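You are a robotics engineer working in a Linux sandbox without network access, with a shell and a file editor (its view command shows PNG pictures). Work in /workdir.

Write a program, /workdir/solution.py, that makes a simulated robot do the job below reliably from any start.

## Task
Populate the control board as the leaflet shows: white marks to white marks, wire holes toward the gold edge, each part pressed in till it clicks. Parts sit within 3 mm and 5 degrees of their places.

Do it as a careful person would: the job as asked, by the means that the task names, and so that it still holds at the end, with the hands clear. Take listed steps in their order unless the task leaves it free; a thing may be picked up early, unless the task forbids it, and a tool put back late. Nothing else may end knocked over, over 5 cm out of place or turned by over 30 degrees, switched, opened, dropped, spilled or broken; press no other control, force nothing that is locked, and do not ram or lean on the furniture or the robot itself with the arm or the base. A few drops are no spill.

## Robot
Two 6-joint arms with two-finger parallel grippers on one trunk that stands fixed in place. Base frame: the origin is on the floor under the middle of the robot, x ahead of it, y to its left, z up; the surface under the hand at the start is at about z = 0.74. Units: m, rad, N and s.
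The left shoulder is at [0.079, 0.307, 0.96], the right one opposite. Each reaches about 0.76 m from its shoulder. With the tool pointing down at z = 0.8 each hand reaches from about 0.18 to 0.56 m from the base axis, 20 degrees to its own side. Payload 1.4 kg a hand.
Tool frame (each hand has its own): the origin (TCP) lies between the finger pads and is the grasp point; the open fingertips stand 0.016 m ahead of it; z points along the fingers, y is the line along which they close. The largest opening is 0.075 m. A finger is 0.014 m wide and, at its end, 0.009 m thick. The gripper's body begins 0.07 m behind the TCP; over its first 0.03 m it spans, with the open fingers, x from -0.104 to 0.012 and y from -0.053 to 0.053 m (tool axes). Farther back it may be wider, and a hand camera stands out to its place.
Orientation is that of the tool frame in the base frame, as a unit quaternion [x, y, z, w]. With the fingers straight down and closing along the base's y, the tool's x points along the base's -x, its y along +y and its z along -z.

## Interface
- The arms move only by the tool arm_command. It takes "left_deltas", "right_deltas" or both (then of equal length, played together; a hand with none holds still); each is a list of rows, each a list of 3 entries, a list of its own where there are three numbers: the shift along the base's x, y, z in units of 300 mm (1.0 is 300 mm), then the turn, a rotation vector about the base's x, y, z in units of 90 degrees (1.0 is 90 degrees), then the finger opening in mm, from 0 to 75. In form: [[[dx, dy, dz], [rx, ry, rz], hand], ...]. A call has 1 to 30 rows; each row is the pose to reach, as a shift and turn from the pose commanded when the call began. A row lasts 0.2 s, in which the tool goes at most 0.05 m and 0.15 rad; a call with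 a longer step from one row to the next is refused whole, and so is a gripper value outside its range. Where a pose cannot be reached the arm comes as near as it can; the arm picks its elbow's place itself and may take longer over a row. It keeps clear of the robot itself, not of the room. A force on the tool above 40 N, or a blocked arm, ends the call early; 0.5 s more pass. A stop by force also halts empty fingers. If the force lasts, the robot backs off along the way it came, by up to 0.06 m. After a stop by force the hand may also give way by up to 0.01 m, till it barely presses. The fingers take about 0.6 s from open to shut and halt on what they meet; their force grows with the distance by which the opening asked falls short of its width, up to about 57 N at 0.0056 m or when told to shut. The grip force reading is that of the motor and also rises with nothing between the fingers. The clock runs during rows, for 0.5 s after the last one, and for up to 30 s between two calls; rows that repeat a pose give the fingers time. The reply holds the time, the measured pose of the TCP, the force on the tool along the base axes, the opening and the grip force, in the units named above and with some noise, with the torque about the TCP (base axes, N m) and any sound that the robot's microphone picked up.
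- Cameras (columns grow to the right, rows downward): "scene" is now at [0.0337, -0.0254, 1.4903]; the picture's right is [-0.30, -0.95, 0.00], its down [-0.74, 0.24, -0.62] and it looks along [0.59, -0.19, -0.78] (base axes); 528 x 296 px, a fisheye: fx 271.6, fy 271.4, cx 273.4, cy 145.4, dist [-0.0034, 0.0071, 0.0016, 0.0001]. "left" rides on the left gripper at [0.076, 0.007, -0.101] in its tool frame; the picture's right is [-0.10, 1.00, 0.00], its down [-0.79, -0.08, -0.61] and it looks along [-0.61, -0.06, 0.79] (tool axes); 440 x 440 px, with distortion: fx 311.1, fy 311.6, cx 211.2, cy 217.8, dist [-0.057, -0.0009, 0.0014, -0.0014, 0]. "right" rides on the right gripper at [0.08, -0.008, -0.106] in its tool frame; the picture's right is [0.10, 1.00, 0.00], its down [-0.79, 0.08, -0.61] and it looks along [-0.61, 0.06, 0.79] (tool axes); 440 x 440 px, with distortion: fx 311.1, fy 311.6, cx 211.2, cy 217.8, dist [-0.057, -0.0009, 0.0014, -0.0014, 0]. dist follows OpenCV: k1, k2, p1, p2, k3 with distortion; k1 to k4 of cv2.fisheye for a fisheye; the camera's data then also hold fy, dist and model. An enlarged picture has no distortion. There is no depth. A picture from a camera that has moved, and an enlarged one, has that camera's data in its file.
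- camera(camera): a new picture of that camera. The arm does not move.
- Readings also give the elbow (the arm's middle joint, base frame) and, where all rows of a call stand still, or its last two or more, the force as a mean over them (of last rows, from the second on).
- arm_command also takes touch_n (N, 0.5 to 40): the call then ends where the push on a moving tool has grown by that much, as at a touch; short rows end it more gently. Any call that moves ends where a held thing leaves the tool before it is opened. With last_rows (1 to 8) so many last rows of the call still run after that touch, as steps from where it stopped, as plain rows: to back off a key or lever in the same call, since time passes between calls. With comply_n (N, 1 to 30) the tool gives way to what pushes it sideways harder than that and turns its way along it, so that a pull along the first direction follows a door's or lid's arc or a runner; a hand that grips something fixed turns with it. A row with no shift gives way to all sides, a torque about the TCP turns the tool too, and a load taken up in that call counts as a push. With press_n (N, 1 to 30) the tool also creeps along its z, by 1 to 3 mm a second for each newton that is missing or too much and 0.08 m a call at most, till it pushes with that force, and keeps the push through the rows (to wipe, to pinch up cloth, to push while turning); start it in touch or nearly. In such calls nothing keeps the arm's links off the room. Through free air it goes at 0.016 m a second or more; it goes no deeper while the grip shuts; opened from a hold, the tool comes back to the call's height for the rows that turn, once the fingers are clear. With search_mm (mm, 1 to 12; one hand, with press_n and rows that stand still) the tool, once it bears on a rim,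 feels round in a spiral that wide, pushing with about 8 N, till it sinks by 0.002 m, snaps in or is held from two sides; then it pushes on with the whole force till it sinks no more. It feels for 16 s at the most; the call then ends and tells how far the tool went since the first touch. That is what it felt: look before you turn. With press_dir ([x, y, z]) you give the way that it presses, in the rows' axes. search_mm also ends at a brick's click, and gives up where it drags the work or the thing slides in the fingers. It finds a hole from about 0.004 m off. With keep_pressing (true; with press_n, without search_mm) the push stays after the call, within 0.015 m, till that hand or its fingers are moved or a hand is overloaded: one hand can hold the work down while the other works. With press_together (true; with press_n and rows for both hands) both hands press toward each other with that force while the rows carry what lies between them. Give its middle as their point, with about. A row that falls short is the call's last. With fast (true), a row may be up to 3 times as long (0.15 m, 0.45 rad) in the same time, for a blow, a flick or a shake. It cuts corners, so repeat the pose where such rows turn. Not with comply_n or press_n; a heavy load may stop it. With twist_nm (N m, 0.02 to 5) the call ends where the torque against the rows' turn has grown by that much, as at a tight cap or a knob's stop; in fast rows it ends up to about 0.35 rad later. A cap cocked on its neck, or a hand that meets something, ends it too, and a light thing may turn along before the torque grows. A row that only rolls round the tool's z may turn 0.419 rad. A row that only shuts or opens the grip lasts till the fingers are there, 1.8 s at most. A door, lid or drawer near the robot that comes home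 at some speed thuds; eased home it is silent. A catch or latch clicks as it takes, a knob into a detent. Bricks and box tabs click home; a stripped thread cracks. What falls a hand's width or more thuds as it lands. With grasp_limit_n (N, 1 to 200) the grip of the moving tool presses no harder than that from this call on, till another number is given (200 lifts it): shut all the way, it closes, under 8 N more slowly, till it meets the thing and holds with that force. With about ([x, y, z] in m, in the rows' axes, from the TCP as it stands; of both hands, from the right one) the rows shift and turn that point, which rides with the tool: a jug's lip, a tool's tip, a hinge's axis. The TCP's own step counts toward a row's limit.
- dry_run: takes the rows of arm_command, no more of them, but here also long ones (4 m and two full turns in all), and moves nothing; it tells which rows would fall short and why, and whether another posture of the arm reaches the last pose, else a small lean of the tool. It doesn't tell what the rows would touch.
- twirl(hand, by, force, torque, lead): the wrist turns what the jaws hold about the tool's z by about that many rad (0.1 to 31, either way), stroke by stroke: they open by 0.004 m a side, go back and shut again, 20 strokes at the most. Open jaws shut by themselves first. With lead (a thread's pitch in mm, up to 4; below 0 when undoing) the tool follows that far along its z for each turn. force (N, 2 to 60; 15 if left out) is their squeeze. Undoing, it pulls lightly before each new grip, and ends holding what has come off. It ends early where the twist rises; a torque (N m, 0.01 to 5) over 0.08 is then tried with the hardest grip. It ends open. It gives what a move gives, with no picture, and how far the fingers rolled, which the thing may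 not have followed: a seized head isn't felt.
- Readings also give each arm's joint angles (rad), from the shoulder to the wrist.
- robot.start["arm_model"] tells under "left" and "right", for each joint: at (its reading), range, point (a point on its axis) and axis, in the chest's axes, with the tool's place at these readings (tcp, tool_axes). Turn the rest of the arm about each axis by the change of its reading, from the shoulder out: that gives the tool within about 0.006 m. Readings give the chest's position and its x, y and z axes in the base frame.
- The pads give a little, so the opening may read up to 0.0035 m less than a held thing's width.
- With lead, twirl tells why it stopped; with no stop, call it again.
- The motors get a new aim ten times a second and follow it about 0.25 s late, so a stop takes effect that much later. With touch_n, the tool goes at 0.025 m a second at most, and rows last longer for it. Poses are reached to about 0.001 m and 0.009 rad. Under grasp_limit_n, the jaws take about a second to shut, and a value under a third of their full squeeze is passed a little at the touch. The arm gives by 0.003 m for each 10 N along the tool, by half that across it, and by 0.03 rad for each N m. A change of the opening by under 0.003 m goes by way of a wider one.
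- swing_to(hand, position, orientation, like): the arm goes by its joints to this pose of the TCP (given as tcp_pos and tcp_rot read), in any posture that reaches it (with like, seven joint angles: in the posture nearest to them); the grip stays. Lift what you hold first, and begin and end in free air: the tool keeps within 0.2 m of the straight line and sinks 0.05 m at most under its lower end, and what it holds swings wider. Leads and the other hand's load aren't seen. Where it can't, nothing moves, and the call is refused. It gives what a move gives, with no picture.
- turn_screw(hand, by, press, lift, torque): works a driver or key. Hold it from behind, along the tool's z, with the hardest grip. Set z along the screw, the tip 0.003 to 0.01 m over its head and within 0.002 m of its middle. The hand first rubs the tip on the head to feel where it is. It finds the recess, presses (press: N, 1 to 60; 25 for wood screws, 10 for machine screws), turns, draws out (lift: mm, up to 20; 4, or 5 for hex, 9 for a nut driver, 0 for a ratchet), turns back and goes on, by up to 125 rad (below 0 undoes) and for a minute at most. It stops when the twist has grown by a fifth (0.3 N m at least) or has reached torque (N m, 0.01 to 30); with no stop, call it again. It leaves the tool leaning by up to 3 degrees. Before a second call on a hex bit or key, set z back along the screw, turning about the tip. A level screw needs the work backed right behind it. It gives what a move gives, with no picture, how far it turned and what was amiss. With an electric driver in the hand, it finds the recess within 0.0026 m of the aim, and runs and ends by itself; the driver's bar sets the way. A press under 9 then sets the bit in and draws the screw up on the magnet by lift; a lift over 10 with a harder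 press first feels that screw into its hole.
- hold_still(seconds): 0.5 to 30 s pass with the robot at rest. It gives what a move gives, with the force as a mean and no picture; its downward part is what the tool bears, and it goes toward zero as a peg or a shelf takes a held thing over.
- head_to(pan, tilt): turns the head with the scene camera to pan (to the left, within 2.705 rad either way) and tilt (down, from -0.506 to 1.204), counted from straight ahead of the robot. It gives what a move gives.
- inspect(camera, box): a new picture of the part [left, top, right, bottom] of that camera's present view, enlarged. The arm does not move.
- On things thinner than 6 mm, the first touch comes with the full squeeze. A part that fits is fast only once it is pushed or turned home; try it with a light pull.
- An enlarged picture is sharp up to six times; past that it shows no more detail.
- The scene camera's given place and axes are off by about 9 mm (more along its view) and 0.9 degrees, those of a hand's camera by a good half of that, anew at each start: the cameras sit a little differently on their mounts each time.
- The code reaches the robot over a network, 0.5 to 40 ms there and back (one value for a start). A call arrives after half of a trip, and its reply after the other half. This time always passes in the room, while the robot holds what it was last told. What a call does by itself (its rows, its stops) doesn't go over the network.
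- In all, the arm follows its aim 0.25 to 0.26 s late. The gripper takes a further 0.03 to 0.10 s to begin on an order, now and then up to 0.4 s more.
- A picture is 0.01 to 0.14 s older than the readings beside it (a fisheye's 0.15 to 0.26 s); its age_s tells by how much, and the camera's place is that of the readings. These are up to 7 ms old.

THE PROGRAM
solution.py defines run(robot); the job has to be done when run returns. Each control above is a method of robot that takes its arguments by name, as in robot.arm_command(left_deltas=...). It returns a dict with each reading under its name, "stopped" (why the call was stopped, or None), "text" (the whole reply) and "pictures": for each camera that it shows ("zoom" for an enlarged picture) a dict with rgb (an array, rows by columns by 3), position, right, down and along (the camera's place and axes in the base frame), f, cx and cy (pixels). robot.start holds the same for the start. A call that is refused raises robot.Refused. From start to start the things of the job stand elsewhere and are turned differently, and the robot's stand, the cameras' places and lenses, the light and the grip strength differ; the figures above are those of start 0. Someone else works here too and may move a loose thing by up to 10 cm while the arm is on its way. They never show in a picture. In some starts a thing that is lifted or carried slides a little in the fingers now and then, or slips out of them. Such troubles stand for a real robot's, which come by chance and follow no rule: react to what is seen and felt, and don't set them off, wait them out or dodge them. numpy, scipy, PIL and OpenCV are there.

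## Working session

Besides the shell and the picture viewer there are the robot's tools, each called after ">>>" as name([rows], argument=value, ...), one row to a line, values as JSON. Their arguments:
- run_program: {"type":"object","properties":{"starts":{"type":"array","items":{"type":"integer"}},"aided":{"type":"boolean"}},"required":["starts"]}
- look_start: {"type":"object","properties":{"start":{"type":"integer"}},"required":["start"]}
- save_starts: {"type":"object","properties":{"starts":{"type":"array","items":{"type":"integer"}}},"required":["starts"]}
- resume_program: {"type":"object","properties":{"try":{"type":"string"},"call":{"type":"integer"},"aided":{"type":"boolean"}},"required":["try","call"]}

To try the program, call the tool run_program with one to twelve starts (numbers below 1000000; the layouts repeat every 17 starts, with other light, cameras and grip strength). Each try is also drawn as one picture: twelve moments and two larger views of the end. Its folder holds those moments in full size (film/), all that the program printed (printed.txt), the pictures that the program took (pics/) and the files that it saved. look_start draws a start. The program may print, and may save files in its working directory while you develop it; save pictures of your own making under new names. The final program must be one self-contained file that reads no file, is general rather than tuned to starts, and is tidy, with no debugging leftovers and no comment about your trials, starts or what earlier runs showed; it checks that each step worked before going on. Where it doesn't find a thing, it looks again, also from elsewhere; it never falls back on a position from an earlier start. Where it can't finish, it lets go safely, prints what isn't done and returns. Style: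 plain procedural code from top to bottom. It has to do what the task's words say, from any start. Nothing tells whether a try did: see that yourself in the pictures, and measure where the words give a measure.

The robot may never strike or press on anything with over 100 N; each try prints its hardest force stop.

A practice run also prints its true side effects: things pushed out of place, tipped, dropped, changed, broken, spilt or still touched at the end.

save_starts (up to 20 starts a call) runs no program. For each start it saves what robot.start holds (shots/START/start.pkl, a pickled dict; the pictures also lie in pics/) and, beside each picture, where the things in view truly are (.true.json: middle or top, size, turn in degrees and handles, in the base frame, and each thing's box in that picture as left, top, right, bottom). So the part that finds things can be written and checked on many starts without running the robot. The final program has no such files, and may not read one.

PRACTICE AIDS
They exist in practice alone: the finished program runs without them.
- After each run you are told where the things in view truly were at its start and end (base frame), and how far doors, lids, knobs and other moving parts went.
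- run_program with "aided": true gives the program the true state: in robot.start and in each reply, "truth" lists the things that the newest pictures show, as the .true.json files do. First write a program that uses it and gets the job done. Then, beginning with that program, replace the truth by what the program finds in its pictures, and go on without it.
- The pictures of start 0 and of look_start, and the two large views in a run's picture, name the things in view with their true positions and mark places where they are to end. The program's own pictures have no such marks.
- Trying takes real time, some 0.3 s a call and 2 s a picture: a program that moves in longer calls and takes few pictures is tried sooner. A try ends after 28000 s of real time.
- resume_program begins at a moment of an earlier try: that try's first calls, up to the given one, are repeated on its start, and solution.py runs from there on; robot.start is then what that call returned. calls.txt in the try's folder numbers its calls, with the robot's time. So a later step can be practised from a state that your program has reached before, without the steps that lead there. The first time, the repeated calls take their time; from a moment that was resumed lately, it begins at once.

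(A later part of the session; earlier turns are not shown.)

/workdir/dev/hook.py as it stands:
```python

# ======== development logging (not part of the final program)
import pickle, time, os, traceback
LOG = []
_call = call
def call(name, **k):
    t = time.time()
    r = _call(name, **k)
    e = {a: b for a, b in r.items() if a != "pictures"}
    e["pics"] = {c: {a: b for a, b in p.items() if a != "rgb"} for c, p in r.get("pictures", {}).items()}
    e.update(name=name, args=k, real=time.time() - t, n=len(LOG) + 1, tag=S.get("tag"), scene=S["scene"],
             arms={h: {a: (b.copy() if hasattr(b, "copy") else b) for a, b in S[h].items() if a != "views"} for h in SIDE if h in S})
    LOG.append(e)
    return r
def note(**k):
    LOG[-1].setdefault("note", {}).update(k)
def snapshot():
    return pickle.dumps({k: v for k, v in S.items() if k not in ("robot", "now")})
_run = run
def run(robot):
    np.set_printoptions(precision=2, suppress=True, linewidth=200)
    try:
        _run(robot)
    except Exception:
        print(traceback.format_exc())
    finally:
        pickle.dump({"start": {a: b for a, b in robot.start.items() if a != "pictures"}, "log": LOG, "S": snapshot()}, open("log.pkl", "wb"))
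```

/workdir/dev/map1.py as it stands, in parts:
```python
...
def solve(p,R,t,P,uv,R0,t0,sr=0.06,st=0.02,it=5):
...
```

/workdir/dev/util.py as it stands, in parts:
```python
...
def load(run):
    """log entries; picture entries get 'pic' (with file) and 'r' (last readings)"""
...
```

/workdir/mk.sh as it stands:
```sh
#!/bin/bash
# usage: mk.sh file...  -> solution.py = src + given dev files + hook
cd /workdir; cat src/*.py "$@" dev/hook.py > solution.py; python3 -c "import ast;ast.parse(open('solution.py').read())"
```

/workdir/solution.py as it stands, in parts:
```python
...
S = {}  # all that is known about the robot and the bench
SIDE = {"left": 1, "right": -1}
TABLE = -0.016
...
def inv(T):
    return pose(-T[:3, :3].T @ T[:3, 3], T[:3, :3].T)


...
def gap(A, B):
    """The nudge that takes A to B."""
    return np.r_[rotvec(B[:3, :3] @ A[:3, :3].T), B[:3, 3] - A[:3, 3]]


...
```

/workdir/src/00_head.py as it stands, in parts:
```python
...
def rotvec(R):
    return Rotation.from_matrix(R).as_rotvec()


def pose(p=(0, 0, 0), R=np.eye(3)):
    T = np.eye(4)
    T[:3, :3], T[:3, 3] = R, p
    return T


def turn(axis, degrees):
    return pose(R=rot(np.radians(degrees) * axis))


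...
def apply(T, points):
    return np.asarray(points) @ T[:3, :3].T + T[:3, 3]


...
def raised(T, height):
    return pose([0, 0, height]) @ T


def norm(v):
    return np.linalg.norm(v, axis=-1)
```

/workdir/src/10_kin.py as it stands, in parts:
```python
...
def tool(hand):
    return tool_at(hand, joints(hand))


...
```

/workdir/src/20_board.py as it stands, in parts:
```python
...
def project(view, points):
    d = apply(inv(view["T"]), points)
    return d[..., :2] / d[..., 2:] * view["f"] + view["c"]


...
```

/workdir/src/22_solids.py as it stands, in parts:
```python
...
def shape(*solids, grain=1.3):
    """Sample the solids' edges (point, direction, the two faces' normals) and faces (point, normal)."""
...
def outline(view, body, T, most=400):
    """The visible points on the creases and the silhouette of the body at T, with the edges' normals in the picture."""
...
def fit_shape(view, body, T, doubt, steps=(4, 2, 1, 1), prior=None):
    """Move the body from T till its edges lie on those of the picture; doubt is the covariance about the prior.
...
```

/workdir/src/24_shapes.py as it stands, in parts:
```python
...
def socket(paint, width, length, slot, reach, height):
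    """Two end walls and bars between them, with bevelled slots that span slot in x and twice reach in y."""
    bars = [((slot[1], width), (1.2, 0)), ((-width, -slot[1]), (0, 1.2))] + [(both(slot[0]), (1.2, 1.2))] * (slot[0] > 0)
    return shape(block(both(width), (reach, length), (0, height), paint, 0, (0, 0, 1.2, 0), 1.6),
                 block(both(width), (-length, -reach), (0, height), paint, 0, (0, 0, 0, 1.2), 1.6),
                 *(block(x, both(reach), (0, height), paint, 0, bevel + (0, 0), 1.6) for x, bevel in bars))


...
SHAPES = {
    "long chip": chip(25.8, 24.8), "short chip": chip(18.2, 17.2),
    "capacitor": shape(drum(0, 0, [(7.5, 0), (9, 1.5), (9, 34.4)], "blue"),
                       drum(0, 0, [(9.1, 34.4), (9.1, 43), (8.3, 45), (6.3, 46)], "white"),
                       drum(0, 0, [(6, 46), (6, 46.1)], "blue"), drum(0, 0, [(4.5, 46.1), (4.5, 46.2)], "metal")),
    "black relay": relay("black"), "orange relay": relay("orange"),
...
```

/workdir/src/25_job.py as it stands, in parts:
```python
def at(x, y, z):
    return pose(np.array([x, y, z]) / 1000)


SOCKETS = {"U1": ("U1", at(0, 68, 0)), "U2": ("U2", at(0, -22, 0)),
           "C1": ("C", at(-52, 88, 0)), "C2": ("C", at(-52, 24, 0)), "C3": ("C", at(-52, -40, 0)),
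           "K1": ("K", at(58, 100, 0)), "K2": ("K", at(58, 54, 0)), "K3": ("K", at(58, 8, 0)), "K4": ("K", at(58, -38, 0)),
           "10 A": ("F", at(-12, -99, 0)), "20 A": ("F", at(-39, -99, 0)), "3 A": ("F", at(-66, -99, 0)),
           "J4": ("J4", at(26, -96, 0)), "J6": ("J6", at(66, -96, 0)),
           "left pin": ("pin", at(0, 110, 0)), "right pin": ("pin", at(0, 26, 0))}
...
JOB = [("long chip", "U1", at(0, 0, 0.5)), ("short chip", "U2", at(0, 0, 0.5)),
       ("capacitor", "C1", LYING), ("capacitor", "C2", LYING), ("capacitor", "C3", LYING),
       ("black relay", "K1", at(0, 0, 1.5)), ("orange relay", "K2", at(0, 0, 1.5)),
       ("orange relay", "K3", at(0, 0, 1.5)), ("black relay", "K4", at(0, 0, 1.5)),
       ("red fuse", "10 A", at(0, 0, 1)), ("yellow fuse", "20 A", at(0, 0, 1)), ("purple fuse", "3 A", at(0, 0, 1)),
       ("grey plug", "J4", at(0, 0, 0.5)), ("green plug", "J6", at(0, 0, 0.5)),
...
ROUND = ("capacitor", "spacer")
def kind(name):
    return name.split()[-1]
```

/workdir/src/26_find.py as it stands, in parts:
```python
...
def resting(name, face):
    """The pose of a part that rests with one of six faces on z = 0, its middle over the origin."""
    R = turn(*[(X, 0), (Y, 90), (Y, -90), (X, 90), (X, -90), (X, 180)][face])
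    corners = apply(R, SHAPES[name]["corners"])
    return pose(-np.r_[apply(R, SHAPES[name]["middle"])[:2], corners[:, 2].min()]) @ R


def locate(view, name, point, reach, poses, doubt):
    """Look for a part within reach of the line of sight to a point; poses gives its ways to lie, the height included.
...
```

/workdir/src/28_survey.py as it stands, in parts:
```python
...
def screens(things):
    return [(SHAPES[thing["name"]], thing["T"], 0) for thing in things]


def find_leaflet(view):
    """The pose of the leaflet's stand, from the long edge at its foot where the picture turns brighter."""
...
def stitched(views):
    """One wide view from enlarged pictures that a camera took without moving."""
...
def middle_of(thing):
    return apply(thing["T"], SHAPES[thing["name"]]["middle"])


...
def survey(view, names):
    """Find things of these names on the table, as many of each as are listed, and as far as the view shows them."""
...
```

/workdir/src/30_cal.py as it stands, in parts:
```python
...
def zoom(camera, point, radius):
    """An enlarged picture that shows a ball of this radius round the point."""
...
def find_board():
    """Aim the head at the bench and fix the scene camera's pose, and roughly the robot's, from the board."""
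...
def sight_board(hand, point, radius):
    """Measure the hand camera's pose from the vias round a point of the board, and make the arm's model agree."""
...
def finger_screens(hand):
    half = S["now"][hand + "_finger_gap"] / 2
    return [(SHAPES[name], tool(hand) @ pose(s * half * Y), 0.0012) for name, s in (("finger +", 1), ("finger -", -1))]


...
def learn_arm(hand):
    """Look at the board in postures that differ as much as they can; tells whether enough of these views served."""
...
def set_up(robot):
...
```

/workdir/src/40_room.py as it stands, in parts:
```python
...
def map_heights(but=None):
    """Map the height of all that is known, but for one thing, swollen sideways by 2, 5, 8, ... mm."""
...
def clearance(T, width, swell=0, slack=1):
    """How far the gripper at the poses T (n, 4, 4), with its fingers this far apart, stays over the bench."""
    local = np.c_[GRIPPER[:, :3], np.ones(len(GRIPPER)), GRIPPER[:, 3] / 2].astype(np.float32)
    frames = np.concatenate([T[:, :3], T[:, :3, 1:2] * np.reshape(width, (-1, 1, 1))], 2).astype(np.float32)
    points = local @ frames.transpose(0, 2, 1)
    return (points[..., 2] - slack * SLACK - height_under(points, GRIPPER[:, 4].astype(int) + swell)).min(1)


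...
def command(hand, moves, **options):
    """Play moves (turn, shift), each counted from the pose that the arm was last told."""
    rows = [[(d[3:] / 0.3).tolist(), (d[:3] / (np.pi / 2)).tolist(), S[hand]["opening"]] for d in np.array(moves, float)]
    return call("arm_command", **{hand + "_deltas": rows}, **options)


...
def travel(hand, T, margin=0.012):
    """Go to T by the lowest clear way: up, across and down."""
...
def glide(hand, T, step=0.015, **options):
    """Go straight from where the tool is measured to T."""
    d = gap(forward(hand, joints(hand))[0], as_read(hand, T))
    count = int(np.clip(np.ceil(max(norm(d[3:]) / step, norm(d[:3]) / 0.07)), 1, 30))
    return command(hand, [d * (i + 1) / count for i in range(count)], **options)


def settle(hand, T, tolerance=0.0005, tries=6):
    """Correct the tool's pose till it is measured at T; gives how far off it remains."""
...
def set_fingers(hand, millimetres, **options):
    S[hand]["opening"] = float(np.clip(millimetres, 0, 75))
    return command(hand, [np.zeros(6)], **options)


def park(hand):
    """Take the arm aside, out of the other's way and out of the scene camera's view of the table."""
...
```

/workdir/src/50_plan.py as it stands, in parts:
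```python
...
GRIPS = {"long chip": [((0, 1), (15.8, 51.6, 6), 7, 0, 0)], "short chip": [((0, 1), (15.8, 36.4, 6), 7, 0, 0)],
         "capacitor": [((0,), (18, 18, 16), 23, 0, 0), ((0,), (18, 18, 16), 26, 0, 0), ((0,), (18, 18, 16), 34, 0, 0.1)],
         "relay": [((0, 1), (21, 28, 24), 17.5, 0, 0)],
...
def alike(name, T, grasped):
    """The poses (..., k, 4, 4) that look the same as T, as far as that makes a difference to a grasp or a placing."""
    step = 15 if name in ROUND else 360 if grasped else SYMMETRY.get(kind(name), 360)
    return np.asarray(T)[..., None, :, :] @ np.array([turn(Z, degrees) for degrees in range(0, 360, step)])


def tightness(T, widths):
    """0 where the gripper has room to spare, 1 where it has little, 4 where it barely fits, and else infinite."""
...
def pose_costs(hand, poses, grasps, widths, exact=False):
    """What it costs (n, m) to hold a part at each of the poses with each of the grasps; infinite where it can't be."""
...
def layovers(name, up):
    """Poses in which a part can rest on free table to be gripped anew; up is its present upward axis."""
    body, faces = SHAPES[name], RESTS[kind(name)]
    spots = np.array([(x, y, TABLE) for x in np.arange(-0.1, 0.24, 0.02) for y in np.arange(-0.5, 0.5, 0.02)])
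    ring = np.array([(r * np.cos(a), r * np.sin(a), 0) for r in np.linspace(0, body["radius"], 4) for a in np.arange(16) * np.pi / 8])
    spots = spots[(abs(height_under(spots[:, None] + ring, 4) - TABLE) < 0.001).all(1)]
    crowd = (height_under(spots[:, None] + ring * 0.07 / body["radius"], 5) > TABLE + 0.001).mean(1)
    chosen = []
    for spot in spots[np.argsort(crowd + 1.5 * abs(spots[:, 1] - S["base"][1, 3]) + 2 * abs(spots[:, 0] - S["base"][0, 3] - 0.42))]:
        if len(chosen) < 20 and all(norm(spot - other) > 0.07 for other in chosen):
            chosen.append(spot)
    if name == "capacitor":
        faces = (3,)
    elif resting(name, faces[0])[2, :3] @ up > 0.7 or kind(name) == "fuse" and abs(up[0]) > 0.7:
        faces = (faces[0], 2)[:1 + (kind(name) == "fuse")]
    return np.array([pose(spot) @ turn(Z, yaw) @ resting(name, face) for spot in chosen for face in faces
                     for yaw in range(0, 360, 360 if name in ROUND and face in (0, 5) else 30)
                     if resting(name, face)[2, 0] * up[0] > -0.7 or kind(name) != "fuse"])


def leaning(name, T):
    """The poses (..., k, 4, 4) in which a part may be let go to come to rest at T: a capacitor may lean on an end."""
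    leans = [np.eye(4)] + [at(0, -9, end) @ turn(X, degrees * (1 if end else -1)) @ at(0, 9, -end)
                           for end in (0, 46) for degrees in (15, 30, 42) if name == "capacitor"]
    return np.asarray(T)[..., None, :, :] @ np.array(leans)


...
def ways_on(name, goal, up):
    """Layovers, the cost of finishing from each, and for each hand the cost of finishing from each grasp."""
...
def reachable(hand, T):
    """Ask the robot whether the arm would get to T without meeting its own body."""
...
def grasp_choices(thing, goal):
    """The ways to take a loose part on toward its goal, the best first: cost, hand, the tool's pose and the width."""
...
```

```bash
cd /workdir && python3 - <<'E'
p='/workdir/src/50_plan.py'; s=open(p).read()
s=s.replace('''        faces = (faces[0], 2)[:1 + (kind(name) == "fuse")]
''','''        faces = faces[:1]
''').replace('''
                     if resting(name, face)[2, 0] * up[0] > -0.7 or kind(name) != "fuse"])''','])')
open(p,'w').write(s)
E
cat > src/60_pick.py <<'E'


# ---------------------------------------------------------------- taking a part

NEARBY = np.diag([0.008, 0.008, 0.1, 0.003, 0.003, 0.0015]) ** 2


def look_over():
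    """One sharp picture of the whole bench from the head, with both arms out of the way."""
    for hand in SIDE:
        park(hand)
    return stitched([zoom("scene", [x, y, TABLE], 0.19) for x in (-0.03, 0.21) for y in (-0.42, -0.14, 0.14, 0.42)])


def seen_from_hand(hand, thing):
    """How the hand's camera finds a loose part moved from where it was noted (a shift and a turn about z), or None."""
    name, point = thing["name"], middle_of(thing)
    view = zoom(hand, point, SHAPES[name]["radius"] + 0.02)
    view["screens"] = finger_screens(hand) + screens([other for other in S["loose"] + S["fixed"] if other is not thing])
    spun = lambda degrees: pose(point) @ turn(Z, degrees) @ pose(-point)
    score, T = locate(view, name, point, 0.009, [spun(degrees) @ thing["T"] for degrees in (0, -12, 12)], NEARBY)
    if kind(name) in ("chip", "plug"):
        other, U = locate(view, name, point, 0.009, [spun(180) @ thing["T"]], NEARBY)
        score, T = (other, U) if other > score + 0.04 else (score, T)
    yaw = 0 if name in ROUND and abs(T[2, 2]) > 0.9 else np.degrees(gap(thing["T"], T)[2])
    dbg("seen", name, score=score, shift=(apply(T, SHAPES[name]["middle"]) - point) * 1e3, yaw=yaw, draw=(view, name, T))
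    return pose(apply(T, SHAPES[name]["middle"]) - point) @ spun(yaw) if score > 0.62 else None


def tip_height(T):
    return apply(T, [[-0.0075, 0, 0.0155], [0.0065, 0, 0.0155]])[:, 2].min() - TABLE


def lower(hand, T, force=7):
    """Go down to T unless something is touched on the way; gives the height left."""
    for _ in range(2):
        before = tool(hand)[2, 3]
        stopped = glide(hand, T, 0.004, touch_n=force)["stopped"]
        if not stopped or tool(hand)[2, 3] - T[2, 3] < 0.005 or before - tool(hand)[2, 3] < 0.001:
            break
    return tool(hand)[2, 3] - T[2, 3]


def holds(hand):
    """Whether the fingers still stand as far apart as the part is wide."""
    return -0.0045 < S["now"][hand + "_finger_gap"] - S[hand]["held"]["width"] < 0.0025


def pick(hand, thing, T, width):
    """Grip a loose part with the tool at T and lift it; tells whether the hand holds it."""
    name, top = thing["name"], apply(thing["T"], SHAPES[thing["name"]]["corners"])[:, 2].max() - TABLE
    spare = {0: 9, 1: 5}.get(tightness(T[None], np.array([width]))[0], 3)
    above = top - tip_height(T)
    set_fingers(hand, 1000 * width + 25)
    if not travel(hand, raised(T, above + 0.025)):
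        return False
    moved = seen_from_hand(hand, thing)
    if moved is None:
        return False
    if norm(apply(moved, middle_of(thing)) - middle_of(thing)) > 0.009 or norm(rotvec(moved[:3, :3])) > 0.2:
        thing["T"] = raised(moved @ thing["T"], thing["T"][2, 3] - (moved @ thing["T"])[2, 3])
        return False
    spot, height, T = moved @ thing["T"], tip_height(T), moved @ T
    S[hand]["opening"] = min(75, 1000 * width + spare)
    glide(hand, raised(T, above + 0.004))
    settle(hand, raised(T, above + 0.004), 0.0002 * spare)
    if height < 0.008 and clearance(T[None], width, 0, 0)[0] > tip_height(T) - 0.001:
        left = lower(hand, raised(T, -height - 0.004)) - 0.004
        dbg("table", left=left * 1e3)
        if abs(left) < 0.0035:
            spot, T = raised(spot, left), raised(T, left)
        glide(hand, T)
    else:
        lower(hand, T)
    dbg("down", miss=gap(T, tool(hand)) * 1e3)
    if tool(hand)[2, 3] - T[2, 3] < min(0.004, above / 2):
        set_fingers(hand, 0, grasp_limit_n=200)
        grasp = inv(spot) @ tool(hand)
        grasp = pose(grasp[:3, 3] - grasp[:3, 1] * (grasp[:3, 1] @ (grasp[:3, 3] - SHAPES[name]["middle"])), (inv(spot) @ T)[:3, :3])
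        S[hand]["held"] = {"name": name, "grasp": grasp, "width": width}
        dbg("shut", gap=S["now"][hand + "_finger_gap"] * 1e3, width=width * 1e3)
        if not holds(hand):
            let_go(hand)
    glide(hand, raised(tool(hand), 0.035), 0.008)
    return bool(S[hand]["held"]) and holds(hand)


def let_go(hand, spare=5):
    set_fingers(hand, 1000 * S["now"][hand + "_finger_gap"] + spare + 1)
    S[hand]["held"] = None


def measure_grasp(hand):
    """Measure in a picture how the part lies in the fingers; gives how well the picture bears it out."""
    held = S[hand]["held"]
    body, prior = SHAPES[held["name"]], inv(held["grasp"])
    view = zoom(hand, apply(tool(hand) @ prior, body["middle"]), body["radius"] + 0.008)
    view["T"] = S[hand]["mount"]
    view["screens"] = [(finger, inv(tool(hand)) @ T, margin) for finger, T, margin in finger_screens(hand)]
    doubt, fits = np.diag([0.015, 0.15, 0.015, 0.004, 0.0006, 0.004]) ** 2, []
    for pitch, x, z in itertools.product((0, -15, 15), (0, -4, 4), (0, 4)):
        start = at(x, 0, 10 + z) @ turn(Y, pitch) @ at(0, 0, -10) @ prior
        T, cover, score = fit_shape(view, body, start, doubt, (6, 3, 2, 1), prior)
        d = gap(prior, T)
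        fits.append((score - 0.01 * np.sqrt(d @ np.linalg.solve(doubt, d)), T))
    score, T = max(fits, key=lambda fit: fit[0])
    dbg("grasp", score=score, change=gap(prior, T) * 1e3, draw=(view, held["name"], T))
    held["grasp"] = inv(T)
    return score


def held_pose(hand):
    return tool(hand) @ inv(S[hand]["held"]["grasp"])


def put_down(hand, goal):
    """Set the held part on the table where it can best be gripped anew; gives the thing as it should lie, or None."""
    held = S[hand]["held"]
    name = held["name"]
    stops, rest, _ = ways_on(name, goal, held_pose(hand)[2, :3])
    poses = alike(name, leaning(name, stops), False)
    costs = pose_costs(hand, poses.reshape(-1, 4, 4), held["grasp"][None], np.array([held["width"]])).reshape(poses.shape[:3])
    costs += rest[:, None, None] + 4 * (1 - poses[..., 2, 1:3, None].swapaxes(-1, -2)[..., 0, 0] * 0 - np.hypot(poses[..., 2, 0], poses[..., 2, 1])) * (name == "capacitor")
    for index in np.argsort(costs, axis=None)[:20]:
        choice = np.unravel_index(index, costs.shape)
        T = poses[choice] @ held["grasp"]
        if costs[choice] < np.inf and reachable(hand, T):
            break
    else:
        return None
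    dbg("layover", cost=costs[choice], at=stops[choice[0]][:3, 3] * 1e3, lean=choice[1])
    if not travel(hand, raised(T, 0.012)) or not holds(hand):
        return None
    left = lower(hand, raised(T, -0.005), 4)
    dbg("set down", left=left * 1e3 - 5)
    let_go(hand, 6)
    glide(hand, raised(tool(hand), 0.03), 0.008)
    return {"name": name, "T": stops[choice[0]]}
E
python3 - <<'E'
p='/workdir/src/60_pick.py'; s=open(p).read()
s=s.replace('''4 * (1 - poses[..., 2, 1:3, None].swapaxes(-1, -2)[..., 0, 0] * 0 - np.hypot(poses[..., 2, 0], poses[..., 2, 1])) * (name == "capacitor")''','''2 * abs(poses[..., 2, 2]) * (name == "capacitor")''')
open(p,'w').write(s)
E
cat > src/70_seat.py <<'E'


# ---------------------------------------------------------------- seating a part

def entry_height(name):
    """How far over its seat a part is clear of its socket."""
    return 0.0145 if name == "capacitor" else 0.006 if kind(name) in ("chip", "relay") else 0.008


def seating_pose(hand, goal):
    """The goal as it suits the held part best, or None if it can't be seated from this grasp."""
    held = S[hand]["held"]
    poses = alike(held["name"], goal, False)
    if held["name"] in ROUND:
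        twist = np.degrees(np.arctan2(held["grasp"][1, 1], held["grasp"][0, 1]))
        poses = poses @ turn(Z, -twist)
    costs = pose_costs(hand, poses, held["grasp"][None], np.array([held["width"]]), True)[:, 0]
    return poses[costs.argmin()] if costs.min() < np.inf else None


def insert(hand, goal):
    held = S[hand]["held"]
    name = held["name"]
    entry = entry_height(name)
    travel(hand, raised(goal @ held["grasp"], entry + 0.008))
    dbg("board", ok=sight_board(hand, apply(goal, SHAPES[name]["middle"]) * [0.8, 0.8, 0], 0.06))
    measure_grasp(hand)
    T = goal @ held["grasp"]
    dbg("settled", off=settle(hand, raised(T, entry + 0.002), 0.0003) * 1e3, miss=gap(raised(T, entry + 0.002), tool(hand)) * 1e3)
    truth_check(hand, goal)
    left = lower(hand, raised(T, -0.002), 6)
    dbg("lowered", left=left * 1e3 - 2, miss=gap(T, tool(hand)) * 1e3, sound=sounds())
    truth_check(hand, goal)
    for force in (8, 15, 25):
        command(hand, [np.zeros(6)] * 5, press_n=force, press_dir=[0, 0, -1])
        dbg("pressed", force=force, miss=gap(T, tool(hand)) * 1e3, felt=np.array(S["now"][hand + "_ft_force"]), sound=sounds())
        if sounds():
            break
    let_go(hand)
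    glide(hand, raised(tool(hand), 0.03), 0.008)
    truth_check(hand, goal, name)
    return True
E
cat > src/80_run.py <<'E'


# ---------------------------------------------------------------- the job

def prepare(robot):
    """Find the board and all that is on the bench, and calibrate both arms; tells whether that worked."""
    set_up(robot)
    for hand in SIDE:
        park(hand)
    S["base"] = find_board()
    if S["base"] is None:
        return False
    for hand in SIDE:
        S[hand]["base"] = S["base"]
    view = look_over()
    leaflet = find_leaflet(view)
    S["fixed"] += [{"name": "leaflet", "T": leaflet}] * (leaflet is not None)
    S["fixed"] += survey(view, ["capacitor rack", "fuse rack"])
    S["loose"] = survey(view, [step[0] for step in JOB])
    map_heights()
    for hand in SIDE:
        if not learn_arm(hand):
            return False
        park(hand)
        dbg("learnt", hand, n=len(S[hand]["views"]), fit=S[hand]["fit"] * 1e3)
    S["base"] = pose(np.mean([apply(S[hand]["base"], CHEST) for hand in SIDE], 0) - CHEST)
    return True


def place(name, goal):
    for attempt in range(5):
        choices = sorted([(*choice, thing) for thing in S["loose"] if thing["name"] == name
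                          for choice in grasp_choices(thing, goal)], key=lambda choice: choice[0])
        for cost, hand, T, width, thing in choices:
            if reachable(hand, T):
                break
        else:
            return False
        dbg("choice", hand, cost=cost, tilt=np.degrees(np.arctan2(T[2, 0], -T[2, 2])), width=width * 1e3)
        map_heights()
        park("left" if hand == "right" else "right")
        map_heights(but=thing)
        if not pick(hand, thing, T, width):
            continue
        S["loose"] = [other for other in S["loose"] if other is not thing]
        seat = seating_pose(hand, goal)
        if seat is not None:
            return insert(hand, seat)
        thing = put_down(hand, goal)
        if thing:
            S["loose"].append(thing)
    return False


def run(robot):
    if not prepare(robot):
        print("Not done: the board could not be seen well enough to work on it.")
        return
    for name, socket_name, seat in JOB:
        goal = SOCKETS[socket_name][1] @ seat
        dbg("=====", name)
        if skip(name):
            continue
        if place(name, goal):
            S["fixed"].append({"name": name, "T": goal})
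E
cat >> dev/hook.py <<'E'
SHOTS = []
def dbg(tag, *a, draw=None, **k):
    def f(v): return "%.2f" % v if isinstance(v, (float, np.floating)) else str(np.round(v, 1)) if isinstance(v, np.ndarray) else str(v)
    line = " ".join([str(len(LOG)), tag, *map(str, a), *(n + "=" + f(v) for n, v in k.items())])
    if draw is not None:
        view, name, T = draw
        im = cv2.resize(np.ascontiguousarray(view["rgb"][..., ::-1]), None, fx=1.5, fy=1.5)
        for p in project(view, outline(view, SHAPES[name], T)[0]): cv2.circle(im, tuple(np.int32(((p + 0.5) * 1.5 - 0.5) * 16).tolist()), 12, (0, 0, 255), -1, cv2.LINE_AA, 4)
        cv2.imwrite("d%04d_%s.jpg" % (len(LOG), tag), im)
    open("dbg.txt", "a").write(line + "\n")
def sounds():
    return [l for l in S["now"]["text"].split("\n") if "sound" in l.lower() or "click" in l.lower() or "thud" in l.lower()]
def truth_check(hand, goal, name=None):
    if "truth" not in S["robot"].start: return
    est = goal if name else held_pose(hand); name = name or S[hand]["held"]["name"]
    call("camera", camera=hand); tr = LOG[-1].get("truth", [])
    boards = [t for e in [S["robot"].start] + LOG for t in e.get("truth", []) if "board" in t["name"]]
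    if not boards: return
    B = np.r_[boards[0]["centre"][:2], 0.756]; m = apply(est, SHAPES[name]["middle"])
    t = min(tr, key=lambda t: norm(np.array(t["centre"]) - B - m), default=None)
    if t: dbg("   truth", t["name"], off_est=(np.array(t["centre"]) - B - m) * 1e3, off_goal=(np.array(t["centre"]) - B - apply(goal, SHAPES[name]["middle"])) * 1e3, yaw=t.get("yaw"))
def skip(name): return kind(name) in SKIP
SKIP = ["fuse"]
E
python3 - <<'E'
import json,glob
d=json.load(open(sorted(glob.glob('/workdir/shots/0/pics/*scene*.true.json'))[0]))
print(type(d)); 
for t in (d if isinstance(d,list) else d.get('things',d))[:30]: print(t)
E
```

```text
<class 'dict'>
{'name': 'long chip', 'centre': [0.458, 0.138, 0.745], 'size': [0.052, 0.016, 0.01], 'yaw': -133.0, 'tilt': 0, 'foot_top_z': [0.74, 0.75], 'box': [176, 202, 193, 214]}
{'name': 'short chip', 'centre': [0.516, 0.279, 0.745], 'size': [0.037, 0.016, 0.01], 'yaw': 51.0, 'tilt': 0, 'foot_top_z': [0.74, 0.75], 'box': [137, 198, 149, 206]}
{'name': 'round blue capacitor', 'centre': [0.43, -0.26, 0.767], 'size': [0.046, 0.018, 0.018], 'yaw': -144.0, 'tilt': 90, 'foot_top_z': [0.744, 0.79], 'box': [305, 173, 312, 184]}
{'name': 'round blue capacitor', 'centre': [0.43, -0.31, 0.767], 'size': [0.046, 0.018, 0.018], 'yaw': -144.0, 'tilt': 90, 'foot_top_z': [0.744, 0.79], 'box': [319, 169, 325, 180]}
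{'name': 'round blue capacitor', 'centre': [0.43, -0.36, 0.767], 'size': [0.046, 0.018, 0.018], 'yaw': -144.0, 'tilt': 90, 'foot_top_z': [0.744, 0.79], 'box': [333, 166, 340, 176]}
{'name': 'black plug-in relay', 'centre': [0.598, 0.236, 0.755], 'size': [0.028, 0.021, 0.03], 'yaw': 19.0, 'tilt': 0, 'foot_top_z': [0.74, 0.769], 'box': [147, 172, 157, 184]}
{'name': 'orange plug-in relay', 'centre': [0.397, 0.422, 0.755], 'size': [0.028, 0.021, 0.03], 'yaw': -130.0, 'tilt': 0, 'foot_top_z': [0.74, 0.769], 'box': [98, 234, 112, 247]}
{'name': 'orange plug-in relay', 'centre': [0.551, 0.113, 0.755], 'size': [0.028, 0.021, 0.03], 'yaw': -134.0, 'tilt': 0, 'foot_top_z': [0.74, 0.769], 'box': [181, 174, 193, 186]}
{'name': 'black plug-in relay', 'centre': [0.273, 0.051, 0.755], 'size': [0.028, 0.021, 0.03], 'yaw': -54.0, 'tilt': 0, 'foot_top_z': [0.74, 0.769], 'box': [216, 248, 229, 262]}
{'name': 'red plug-in fuse', 'centre': [0.354, -0.254, 0.743], 'size': [0.019, 0.006, 0.02], 'yaw': -169.0, 'tilt': 90, 'foot_top_z': [0.74, 0.746]}
{'name': 'yellow plug-in fuse', 'centre': [0.279, -0.006, 0.743], 'size': [0.019, 0.006, 0.02], 'yaw': -101.0, 'tilt': 90, 'foot_top_z': [0.74, 0.746], 'box': [239, 246, 247, 253]}
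{'name': 'purple plug-in fuse', 'centre': [0.277, -0.253, 0.743], 'size': [0.019, 0.006, 0.02], 'yaw': -62.0, 'tilt': 90, 'foot_top_z': [0.74, 0.746]}
{'name': 'green terminal plug', 'centre': [0.371, -0.435, 0.751], 'size': [0.032, 0.015, 0.022], 'yaw': -12.0, 'tilt': 0, 'foot_top_z': [0.74, 0.762], 'box': [360, 176, 367, 187]}
{'name': 'grey terminal plug', 'centre': [0.556, -0.238, 0.751], 'size': [0.022, 0.015, 0.022], 'yaw': -143.0, 'tilt': 0, 'foot_top_z': [0.74, 0.762]}
{'name': 'white spacer', 'centre': [0.35, -0.214, 0.754], 'size': [0.012, 0.012, 0.029], 'yaw': -135.0, 'tilt': 0, 'foot_top_z': [0.74, 0.769]}
{'name': 'display module', 'centre': [0.421, 0.218, 0.745], 'size': [0.1, 0.032, 0.011], 'yaw': 164.0, 'tilt': 0, 'foot_top_z': [0.74, 0.751], 'box': [153, 209, 172, 240]}
```

```bash
cd /workdir && python3 - <<'E'
p='dev/hook.py'; s=open(p).read()
s=s.replace('''    boards = [t for e in [S["robot"].start] + LOG for t in e.get("truth", []) if "board" in t["name"]]
    if not boards: return
    B = np.r_[boards[0]["centre"][:2], 0.756]; m''','''    B = np.r_[np.round((-S["base"][:2, 3] - [0.34, 0.02]) / 0.05) * 0.05 + [0.34, 0.02], 0.756]; m''')
s=s.replace('SKIP = ["fuse"]','SKIP = ["fuse", "spacer", "display", "plug", "relay"]')
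open(p,'w').write(s)
E
./mk.sh && python3 -m pyflakes solution.py 2>/dev/null | head
```

```text
(no output)
```

>>> run_program(starts=[11,7], aided=true)

```text
start 11: the program ran to its end; ended at 634 s after 425 calls; force stops 0; side effects: none; picture: runs/014_start11/film.png
truly, at the start (base frame, m): long chip middle [0.268, 0.201, 0.745], turned 104.0 degrees; short chip middle [0.28, 0.27, 0.745], turned -79.0 degrees; round blue capacitor middle [0.38, -0.21, 0.767], turned -144.0 degrees; round blue capacitor middle [0.38, -0.26, 0.767], turned -144.0 degrees; round blue capacitor middle [0.38, -0.31, 0.767], turned -144.0 degrees; black plug-in relay middle [0.344, 0.378, 0.755], turned -21.0 degrees; orange plug-in relay middle [0.317, 0.432, 0.755], turned -5.0 degrees; orange plug-in relay middle [0.574, 0.266, 0.755], turned -5.0 degrees; black plug-in relay middle [0.338, 0.3, 0.755], turned 179.0 degrees; red plug-in fuse middle [0.437, -0.364, 0.743], turned -27.0 degrees; yellow plug-in fuse middle [0.484, -0.01, 0.743], turned -8.0 degrees; purple plug-in fuse middle [0.537, -0.075, 0.743], turned 175.0 degrees; green terminal plug middle [0.228, -0.171, 0.751], turned -165.0 degrees; grey terminal plug middle [0.53, -0.241, 0.751], turned -9.0 degrees; white spacer middle [0.547, 0.076, 0.754], turned -113.0 degrees; white spacer middle [0.383, 0.216, 0.754], turned -28.0 degrees
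truly, at the end (base frame, m): long chip middle [0.34, 0.088, 0.762], turned -90.0 degrees; short chip middle [0.34, -0.002, 0.762], turned -89.0 degrees; round blue capacitor middle [0.288, -0.02, 0.767], turned -90.0 degrees; round blue capacitor middle [0.29, 0.116, 0.774], turned -89.0 degrees; black plug-in relay middle [0.344, 0.378, 0.755], turned -21.0 degrees; orange plug-in relay middle [0.317, 0.432, 0.755], turned -5.0 degrees; orange plug-in relay middle [0.574, 0.266, 0.755], turned -5.0 degrees; black plug-in relay middle [0.338, 0.3, 0.755], turned 179.0 degrees; green terminal plug middle [0.228, -0.171, 0.751], turned -165.0 degrees; grey terminal plug middle [0.53, -0.241, 0.751], turned -9.0 degrees; white spacer middle [0.38, 0.216, 0.754], turned -27.0 degrees; display module middle [0.512, 0.279, 0.745], turned 91.0 degrees; control board middle [0.34, 0.02, 0.763], turned -90.0 degrees; leaflet middle [0.732, 0.029, 0.873], turned -86.0 degrees

start 7: the program ran to its end; ended at 446 s after 319 calls; force stops 0; side effects: cb board is still touched; picture: runs/014_start7/film.png
truly, at the start (base frame, m): long chip middle [0.458, 0.326, 0.745], turned -180.0 degrees; short chip middle [0.536, 0.28, 0.745], turned 95.0 degrees; round blue capacitor middle [0.48, -0.26, 0.767], turned -144.0 degrees; round blue capacitor middle [0.48, -0.31, 0.767], turned -144.0 degrees; round blue capacitor middle [0.48, -0.36, 0.767], turned -144.0 degrees; orange plug-in relay middle [0.323, 0.016, 0.755], turned -62.0 degrees; orange plug-in relay middle [0.634, -0.124, 0.755], turned 95.0 degrees; black plug-in relay middle [0.392, 0.227, 0.755], turned -178.0 degrees; yellow plug-in fuse middle [0.429, -0.23, 0.743], turned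 110.0 degrees; purple plug-in fuse middle [0.574, -0.1, 0.743], turned 107.0 degrees; green terminal plug middle [0.576, -0.337, 0.751], turned -158.0 degrees; display module middle [0.601, 0.038, 0.745], turned -68.0 degrees; control board middle [0.44, -0.03, 0.763], turned -90.0 degrees
truly, at the end (base frame, m): long chip middle [0.441, 0.037, 0.765], turned -90.0 degrees; short chip middle [0.536, 0.28, 0.745], turned 95.0 degrees; round blue capacitor middle [0.388, 0.058, 0.773], turned -90.0 degrees; round blue capacitor middle [0.388, -0.006, 0.773], turned -90.0 degrees; round blue capacitor middle [0.39, -0.069, 0.771], turned -94.0 degrees; black plug-in relay middle [0.448, 0.183, 0.755], turned 3.0 degrees; orange plug-in relay middle [0.323, 0.016, 0.755], turned -62.0 degrees; orange plug-in relay middle [0.634, -0.124, 0.755], turned 95.0 degrees; black plug-in relay middle [0.392, 0.227, 0.755], turned -178.0 degrees; red plug-in fuse middle [0.626, -0.223, 0.743], turned 78.0 degrees; purple plug-in fuse middle [0.574, -0.1, 0.743], turned 107.0 degrees; grey terminal plug middle [0.594, -0.151, 0.751], turned -14.0 degrees; white spacer middle [0.588, -0.189, 0.754], turned 123.0 degrees; display module middle [0.601, 0.038, 0.745], turned -68.0 degrees; control board middle [0.44, -0.03, 0.763], turned -90.0 degrees; leaflet middle [0.814, 0.002, 0.873], turned -86.0 degrees
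```

```bash
cd /workdir; cat runs/014_start11/dbg.txt | cut -c1-200; cat runs/014_start11/printed.txt
```

```text
34 learnt left n=10 fit=[ -1.1   8.1   5.7  22.3 -20.2   1.7  -0.8  -0.1   0.6   4.8  -3.1  -0.5   4.4 -15.8   0.9  -0.5  -6.6  -3. ]
56 learnt right n=10 fit=[ 10.4  11.6   6.3  26.2  67.1  12.9   1.7  -6.2  -1.   -3.8   8.5   2.4   3.4 -12.7   9.7  -2.2  -6.9  -0.1]
56 ===== long chip
57 choice left cost=1.71 tilt=10.00 width=15.80
60 seen long chip score=0.90 shift=[-0.3 -1.2  1. ] yaw=-0.53
63 table left=-0.50
64 down miss=[-0.4  3.8 -1.  -2.  -0.1 -1.4]
65 shut gap=14.90 width=15.80
68 board ok=True
69 grasp score=0.92 change=[ 7.6 14.6  3.2 -0.5 -0.1 -2. ]
75 settled off=1.62 miss=[ 1.8 -1.7  1.5  0.4 -1.6 -0.1]
76    truth long chip off_est=[-0.4  0.5 -2.4] off_goal=[ 0.  -1.   5.5] yaw=-90.00
78 lowered left=5.72 miss=[-1.7 -4.8  1.4  0.8 -0.9  5.7] sound=[]
79    truth long chip off_est=[-0.9 -0.1 -1.3] off_goal=[ 0.  -1.   4.5] yaw=-90.00
80 pressed force=8 miss=[ 0.3 -5.9  1.2  0.2 -0.9  5.1] felt=[-0.2  0.6  7.2] sound=[]
81 pressed force=15 miss=[ 9.3 -9.8 -0.8  0.7 -0.3  0.8] felt=[-2.7 -0.9 12.1] sound=[]
82 pressed force=25 miss=[ 18.2 -15.6  -2.9   0.5  -0.5  -0.1] felt=[-3.9 -1.8 20.7] sound=[]
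85    truth long chip off_est=[ 0.  -0.   0.5] off_goal=[ 0.  -0.   0.5] yaw=-90.00
85 ===== short chip
86 choice left cost=0.57 tilt=10.00 width=15.80
89 seen short chip score=0.90 shift=[-0.4  1.8  1.3] yaw=1.17
91 table left=-0.76
92 down miss=[ 8.1 17.3 -1.2 -4.4  1.7 -4. ]
93 shut gap=14.80 width=15.80
95 layover cost=3.40 at=[ 80. 220. -16.] lean=0
98 set down left=-0.67
101 choice left cost=0.38 tilt=0.00 width=15.80
104 seen short chip score=0.92 shift=[ 1.  -0.4  1.7] yaw=0.04
107 table left=-0.08
108 down miss=[-2.4 -9.  -0.4  3.5 -1.2 -5.8]
109 shut gap=14.90 width=15.80
111 layover cost=3.38 at=[ 80. 220. -16.] lean=0
114 set down left=1.53
117 choice left cost=0.38 tilt=0.00 width=15.80
120 seen short chip score=0.92 shift=[ 2.  -1.   1.6] yaw=0.07
126 table left=0.43
127 down miss=[ 3.5 10.7 -0.8 -5.1  1.8 -5. ]
128 shut gap=14.90 width=15.80
130 layover cost=3.38 at=[ 80. 220. -16.] lean=0
132 set down left=-1.14
135 choice left cost=0.38 tilt=0.00 width=15.80
138 seen short chip score=0.91 shift=[-4.5  0.4  0.5] yaw=0.28
143 table left=0.86
144 down miss=[ 2.7  7.9 -0.5 -0.4 -0.3 -2.6]
145 shut gap=15.00 width=15.80
147 layover cost=3.38 at=[ 80. 220. -16.] lean=0
150 set down left=1.17
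153 choice left cost=0.38 tilt=0.00 width=15.80
156 seen short chip score=0.90 shift=[-5.4 -0.5 -0.3] yaw=-0.10
162 table left=12.27
163 down miss=[ 2.2  6.  -1.9  0.7 -0.2  1.9]
164 shut gap=14.60 width=15.80
167 board ok=True
168 grasp score=0.87 change=[ 1.8 22.4  0.2  2.   0.2 -2. ]
174 settled off=1.03 miss=[ -7.3 -11.4   1.9  -1.    0.1  -1.8]
175    truth short chip off_est=[ 0.8 -1.  -2.7] off_goal=[ 0.  -1.   3.5] yaw=-90.00
176 lowered left=6.15 miss=[ -8.8 -12.6   1.9  -0.7  -0.3   6.1] sound=[]
177    truth short chip off_est=[ 0.5 -0.6 -2.7] off_goal=[ 0.  -1.   3.5] yaw=-90.00
178 pressed force=8 miss=[ -7.3 -11.4  -0.1  -1.5  -0.5   5.4] felt=[-0.2  1.9  7.6] sound=[]
179 pressed force=15 miss=[ -4.5 -11.7   2.   -1.5  -0.1   4.2] felt=[-1.8  2.3 10.6] sound=[]
180 pressed force=25 miss=[  9.7 -15.5   4.3  -1.3   0.7  -0.3] felt=[-3.6  3.4 19.4] sound=[]
183    truth short chip off_est=[ 0.   0.  -0.5] off_goal=[ 0.   0.  -0.5] yaw=-89.00
183 ===== capacitor
184 choice right cost=3.87 tilt=35.00 width=18.00
188 seen capacitor score=0.82 shift=[-1.2  0.2 -1.4] yaw=0
196 down miss=[ -2.1 -16.4   2.    1.6  -0.7   6.6]
198 choice right cost=3.87 tilt=35.00 width=18.00
201 seen capacitor score=0.84 shift=[-1.3 -1.7 -1.1] yaw=0
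203 down miss=[ 3.4  8.8 -0.1 -3.   1.  -0.1]
204 shut gap=16.10 width=18.00
206 layover cost=4.79 at=[223.1 -20.   -6.9] lean=1
208 set down left=-0.72
211 choice right cost=0.92 tilt=-35.00 width=18.00
214 seen capacitor score=0.81 shift=[ 9.   0.5 -0.7] yaw=0.12
215 choice right cost=0.92 tilt=-35.00 width=18.00
218 seen capacitor score=0.83 shift=[-0.4 -0.4 -1.9] yaw=0.17
221 table left=2.64
222 down miss=[ 0.2 -7.7 -0.1  0.4  0.7 -5.7]
223 shut gap=16.50 width=18.00
225 layover cost=4.19 at=[ 231.6 -360.    -6.9] lean=0
227 set down left=-0.23
230 choice right cost=0.92 tilt=-35.00 width=18.00
233 seen capacitor score=0.86 shift=[-5.7  6.5 -1.6] yaw=0.42
242 table left=1.67
243 down miss=[ 4.9  2.   0.3 -3.1 -0.2 -5.1]
244 shut gap=16.40 width=18.00
247 board ok=True
248 grasp score=0.77 change=[ 0.5 16.1  0.1 -2.6 -0.3 -6.3]
254 settled off=0.15 miss=[ 2.4 -0.2  0.3  0.1 -0.1  0.5]
255    truth round blue capacitor off_est=[-2.1  0.1 -2. ] off_goal=[-2.   0.1 15. ] yaw=-90.00
256 lowered left=12.39 miss=[ 32.  -18.5   1.1   3.9   7.3  12.4] sound=[]
257    truth round blue capacitor off_est=[-1.   0.5  0.3] off_goal=[ 3.   8.1 13. ] yaw=-90.00
258 pressed force=8 miss=[ 40.5 -16.9   2.8   3.9   9.2  11.5] felt=[-1.9 -4.1  6.9] sound=[]
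259 pressed force=15 miss=[64.  -2.7  6.8  4.8 11.4 10.1] felt=[-3.9 -7.6 13.1] sound=[]
260 pressed force=25 miss=[86.9  4.8  9.3  5.8 14.8  7.4] felt=[ -4.  -13.7  20.5] sound=[]
263    truth round blue capacitor off_est=[ 4.  11.1  8. ] off_goal=[ 4.  11.1  8. ] yaw=-90.00
263 ===== capacitor
264 choice right cost=3.87 tilt=35.00 width=18.00
267 seen capacitor score=0.83 shift=[ 1.6 -0.8 -0.1] yaw=0
269 down miss=[-9.1 12.5 -2.1 -0.3 -1.1  0.4]
270 shut gap=16.20 width=18.00
272 layover cost=4.79 at=[ 231.6 -360.    -6.9] lean=1
275 set down left=-1.87
278 choice right cost=0.92 tilt=-35.00 width=18.00
281 seen capacitor score=0.86 shift=[ 2.   8.9 -0.7] yaw=-1.61
282 choice right cost=0.92 tilt=-35.00 width=18.00
285 seen capacitor score=0.86 shift=[ 0.6 -0.3  0.1] yaw=-0.04
289 table left=1.84
290 down miss=[ 6.2  8.   3.3 -1.4  1.3 -5.7]
291 shut gap=16.40 width=18.00
293 layover cost=4.19 at=[ 231.6 -360.    -6.9] lean=0
296 set down left=12.41
299 choice right cost=0.92 tilt=-35.00 width=18.00
302 seen capacitor score=0.87 shift=[ 1.  -2.5  0.4] yaw=-0.49
306 table left=1.84
307 down miss=[ 3.8 10.3 -2.  -0.   1.5 -6.3]
308 shut gap=16.50 width=18.00
310 layover cost=4.53 at=[ 231.6 -360.    -6.9] lean=1
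313 set down left=22.70
316 choice right cost=0.92 tilt=-35.00 width=18.00
319 seen capacitor score=0.87 shift=[ -1.2 -14.6  -0.2] yaw=0.43
319 ===== capacitor
320 choice right cost=0.97 tilt=-35.00 width=18.00
323 seen capacitor score=0.88 shift=[-0.3  0.3 -1.2] yaw=0.08
325 table left=3.08
326 down miss=[  1.3 -16.3   1.4   3.1  -0.1  -6.5]
327 shut gap=16.40 width=18.00
329 layover cost=4.53 at=[140.  -56.9  -6.9] lean=1
332 set down left=2.69
337 choice right cost=0.97 tilt=-35.00 width=18.00
340 seen capacitor score=0.85 shift=[ 4.4 -1.6  0.8] yaw=-0.14
347 table left=17.08
348 down miss=[ 0.1  6.4  0.7 -0.1  0.5 -5.3]
349 shut gap=16.50 width=18.00
351 layover cost=4.19 at=[160.   63.1  -6.9] lean=0
354 set down left=18.10
359 choice right cost=0.97 tilt=-35.00 width=18.00
362 seen capacitor score=0.83 shift=[-0.7  1.3  1.3] yaw=1.22
365 table left=1.72
366 down miss=[  9.2 -10.3   0.6   3.5   2.7  -5.7]
367 shut gap=16.60 width=18.00
369 layover cost=4.53 at=[140.  -56.9  -6.9] lean=1
372 set down left=1.27
377 choice right cost=0.97 tilt=-35.00 width=18.00
380 seen capacitor score=0.85 shift=[-1.6  2.5  0.3] yaw=-1.98
383 table left=0.93
384 down miss=[-0.7 11.4 -2.7 -1.7  0.6 -5.2]
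385 shut gap=16.40 width=18.00
387 layover cost=4.19 at=[128.5 -60.   -6.9] lean=0
390 set down left=17.94
395 choice right cost=0.97 tilt=-35.00 width=18.00
398 seen capacitor score=0.84 shift=[1.1 3.  0.1] yaw=-0.20
403 table left=7.26
404 down miss=[  7.3 -11.2   3.7   1.5   1.   -3.8]
405 shut gap=16.20 width=18.00
408 board ok=True
409 grasp score=0.79 change=[-1.  15.  -1.  -1.2  0.1  0.4]
415 settled off=1.32 miss=[ 5.5  1.7  0.1 -0.7 -1.1 -1.3]
416    truth round blue capacitor off_est=[-1.3 -0.8 -1.3] off_goal=[-2.  -1.9 14. ] yaw=-90.00
418 lowered left=6.05 miss=[13.5 -6.9  4.2  0.3  1.6  6.1] sound=[]
419    truth round blue capacitor off_est=[-0.3 -0.6 -1.1] off_goal=[-0.   1.1  5. ] yaw=-90.00
420 pressed force=8 miss=[10.9 -6.6  5.4  0.7  1.6  3.9] felt=[-4.1 -4.8 10.2] sound=[]
421 pressed force=15 miss=[12.7 -0.3  3.2  0.8  1.9 -1.3] felt=[-2.8 -4.8 16. ] sound=[]
422 pressed force=25 miss=[19.9  5.   1.6  0.8  2.1 -2.3] felt=[ -5.3 -10.2  25.8] sound=[]
425    truth round blue capacitor off_est=[-0.   0.1  0. ] off_goal=[-0.   0.1  0. ] yaw=-90.00
425 ===== black relay
425 ===== orange relay
425 ===== orange relay
425 ===== black relay
425 ===== red fuse
425 ===== yellow fuse
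425 ===== purple fuse
425 ===== grey plug
425 ===== green plug
425 ===== spacer
425 ===== spacer
425 ===== display
```

```bash
cd /workdir && cat runs/014_start7/dbg.txt | cut -c1-200 | head -60
```

```text
34 learnt left n=10 fit=[ -0.5   0.1   2.3  69.4   2.4 -17.5   6.7  -3.9   1.4  -8.2  -2.3   2.9   0.6  -6.6  -3.1  18.5  -1.8  -3.7]
56 learnt right n=10 fit=[ -6.1   1.    5.5  -8.1 -39.6  -3.8  -6.1 -16.8  -0.1   4.   -0.9  -2.6  -4.  -10.7  -5.6   3.8  -3.9  -2.6]
56 ===== long chip
57 choice left cost=1.58 tilt=-0.02 width=51.60
60 seen long chip score=0.90 shift=[ 0.4 -1.   0.3] yaw=-0.59
65 table left=1.45
66 down miss=[  1.3 -14.3   0.2   0.1   0.5  -5.2]
67 shut gap=50.60 width=51.60
69 layover cost=3.38 at=[  0. 320. -16.] lean=0
71 set down left=-1.32
74 choice left cost=0.38 tilt=0.00 width=15.80
77 seen long chip score=0.90 shift=[-0.7 -1.   0.1] yaw=-0.20
81 table left=1.14
82 down miss=[ 2.9 -9.  -3.6  3.1 -0.2 -5.6]
83 shut gap=14.70 width=15.80
85 layover cost=3.38 at=[  0. 320. -16.] lean=0
88 set down left=1.34
91 choice left cost=0.38 tilt=0.00 width=15.80
94 seen long chip score=0.90 shift=[-2.9  1.7  0.2] yaw=0.05
102 table left=11.00
103 down miss=[-0.1 -2.6  1.   2.8  0.1  4.3]
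105 choice left cost=0.38 tilt=0.00 width=15.80
108 seen long chip score=0.90 shift=[-7.2  2.5 -0.7] yaw=0.04
113 table left=1.23
114 down miss=[ 3.1  5.9 -1.8 -1.4  0.9 -5.3]
115 shut gap=14.90 width=15.80
117 layover cost=3.38 at=[  0. 320. -16.] lean=0
120 set down left=0.19
123 choice left cost=0.38 tilt=0.00 width=15.80
126 seen long chip score=0.89 shift=[-2.7 -0.5  0.7] yaw=0.20
132 table left=7.69
133 down miss=[ 0.8 -9.7  0.5  3.6 -0.9  1.1]
134 shut gap=12.60 width=15.80
137 board ok=True
138 grasp score=0.82 change=[ 7.9 14.5  0.8  1.5  0.3  1.1]
144 settled off=0.78 miss=[1.5 3.6 1.9 0.8 0.1 1.2]
145    truth long chip off_est=[-1.7 -3.1 -2.7] off_goal=[-1.  -3.   6.5] yaw=-90.00
146 lowered left=5.81 miss=[-7.  -3.4  1.8  2.1 -1.5  5.8] sound=[]
147    truth long chip off_est=[-1.2 -2.4 -1.3] off_goal=[ 1.  -4.   4.5] yaw=-90.00
148 pressed force=8 miss=[-7.6 -4.1  1.8  2.4 -1.7  5.3] felt=[-0.8  0.6  5.5] sound=[]
149 pressed force=15 miss=[-5.5 -4.6  3.8  2.4 -1.3  3.1] felt=[-3.   1.4 10.1] sound=[]
150 pressed force=25 miss=[-4.  -5.8 10.9  2.5 -1.2  0.7] felt=[-5.4  2.9 18.2] sound=[]
153    truth long chip off_est=[ 1.  -4.   2.5] off_goal=[ 1.  -4.   2.5] yaw=-90.00
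153 ===== short chip
169 ===== capacitor
174 choice right cost=3.87 tilt=35.00 width=18.00
178 seen capacitor score=0.83 shift=[-1.6  1.5  0.4] yaw=0
183 down miss=[-0.5 -6.9 -2.1  2.1 -1.1  5.9]
185 choice right cost=3.87 tilt=35.00 width=18.00
188 seen capacitor score=0.81 shift=[-1.5  0.9  0.8] yaw=0
192 down miss=[  2.9 -15.   -3.7   1.5  -0.8   2.4]
193 shut gap=16.10 width=18.00
195 layover cost=4.79 at=[  63.1 -460.    -6.9] lean=1
197 set down left=-0.03
200 choice right cost=0.92 tilt=-35.00 width=18.00
203 seen capacitor score=0.83 shift=[ 7.3  6.9 -1.6] yaw=-0.05
204 choice right cost=0.92 tilt=-35.00 width=18.00
207 seen capacitor score=0.85 shift=[-0.6 -0.3 -2.4] yaw=-0.14
211 table left=4.07
212 down miss=[ -6.9 -14.1   0.6   3.9  -0.6  -2.1]
```

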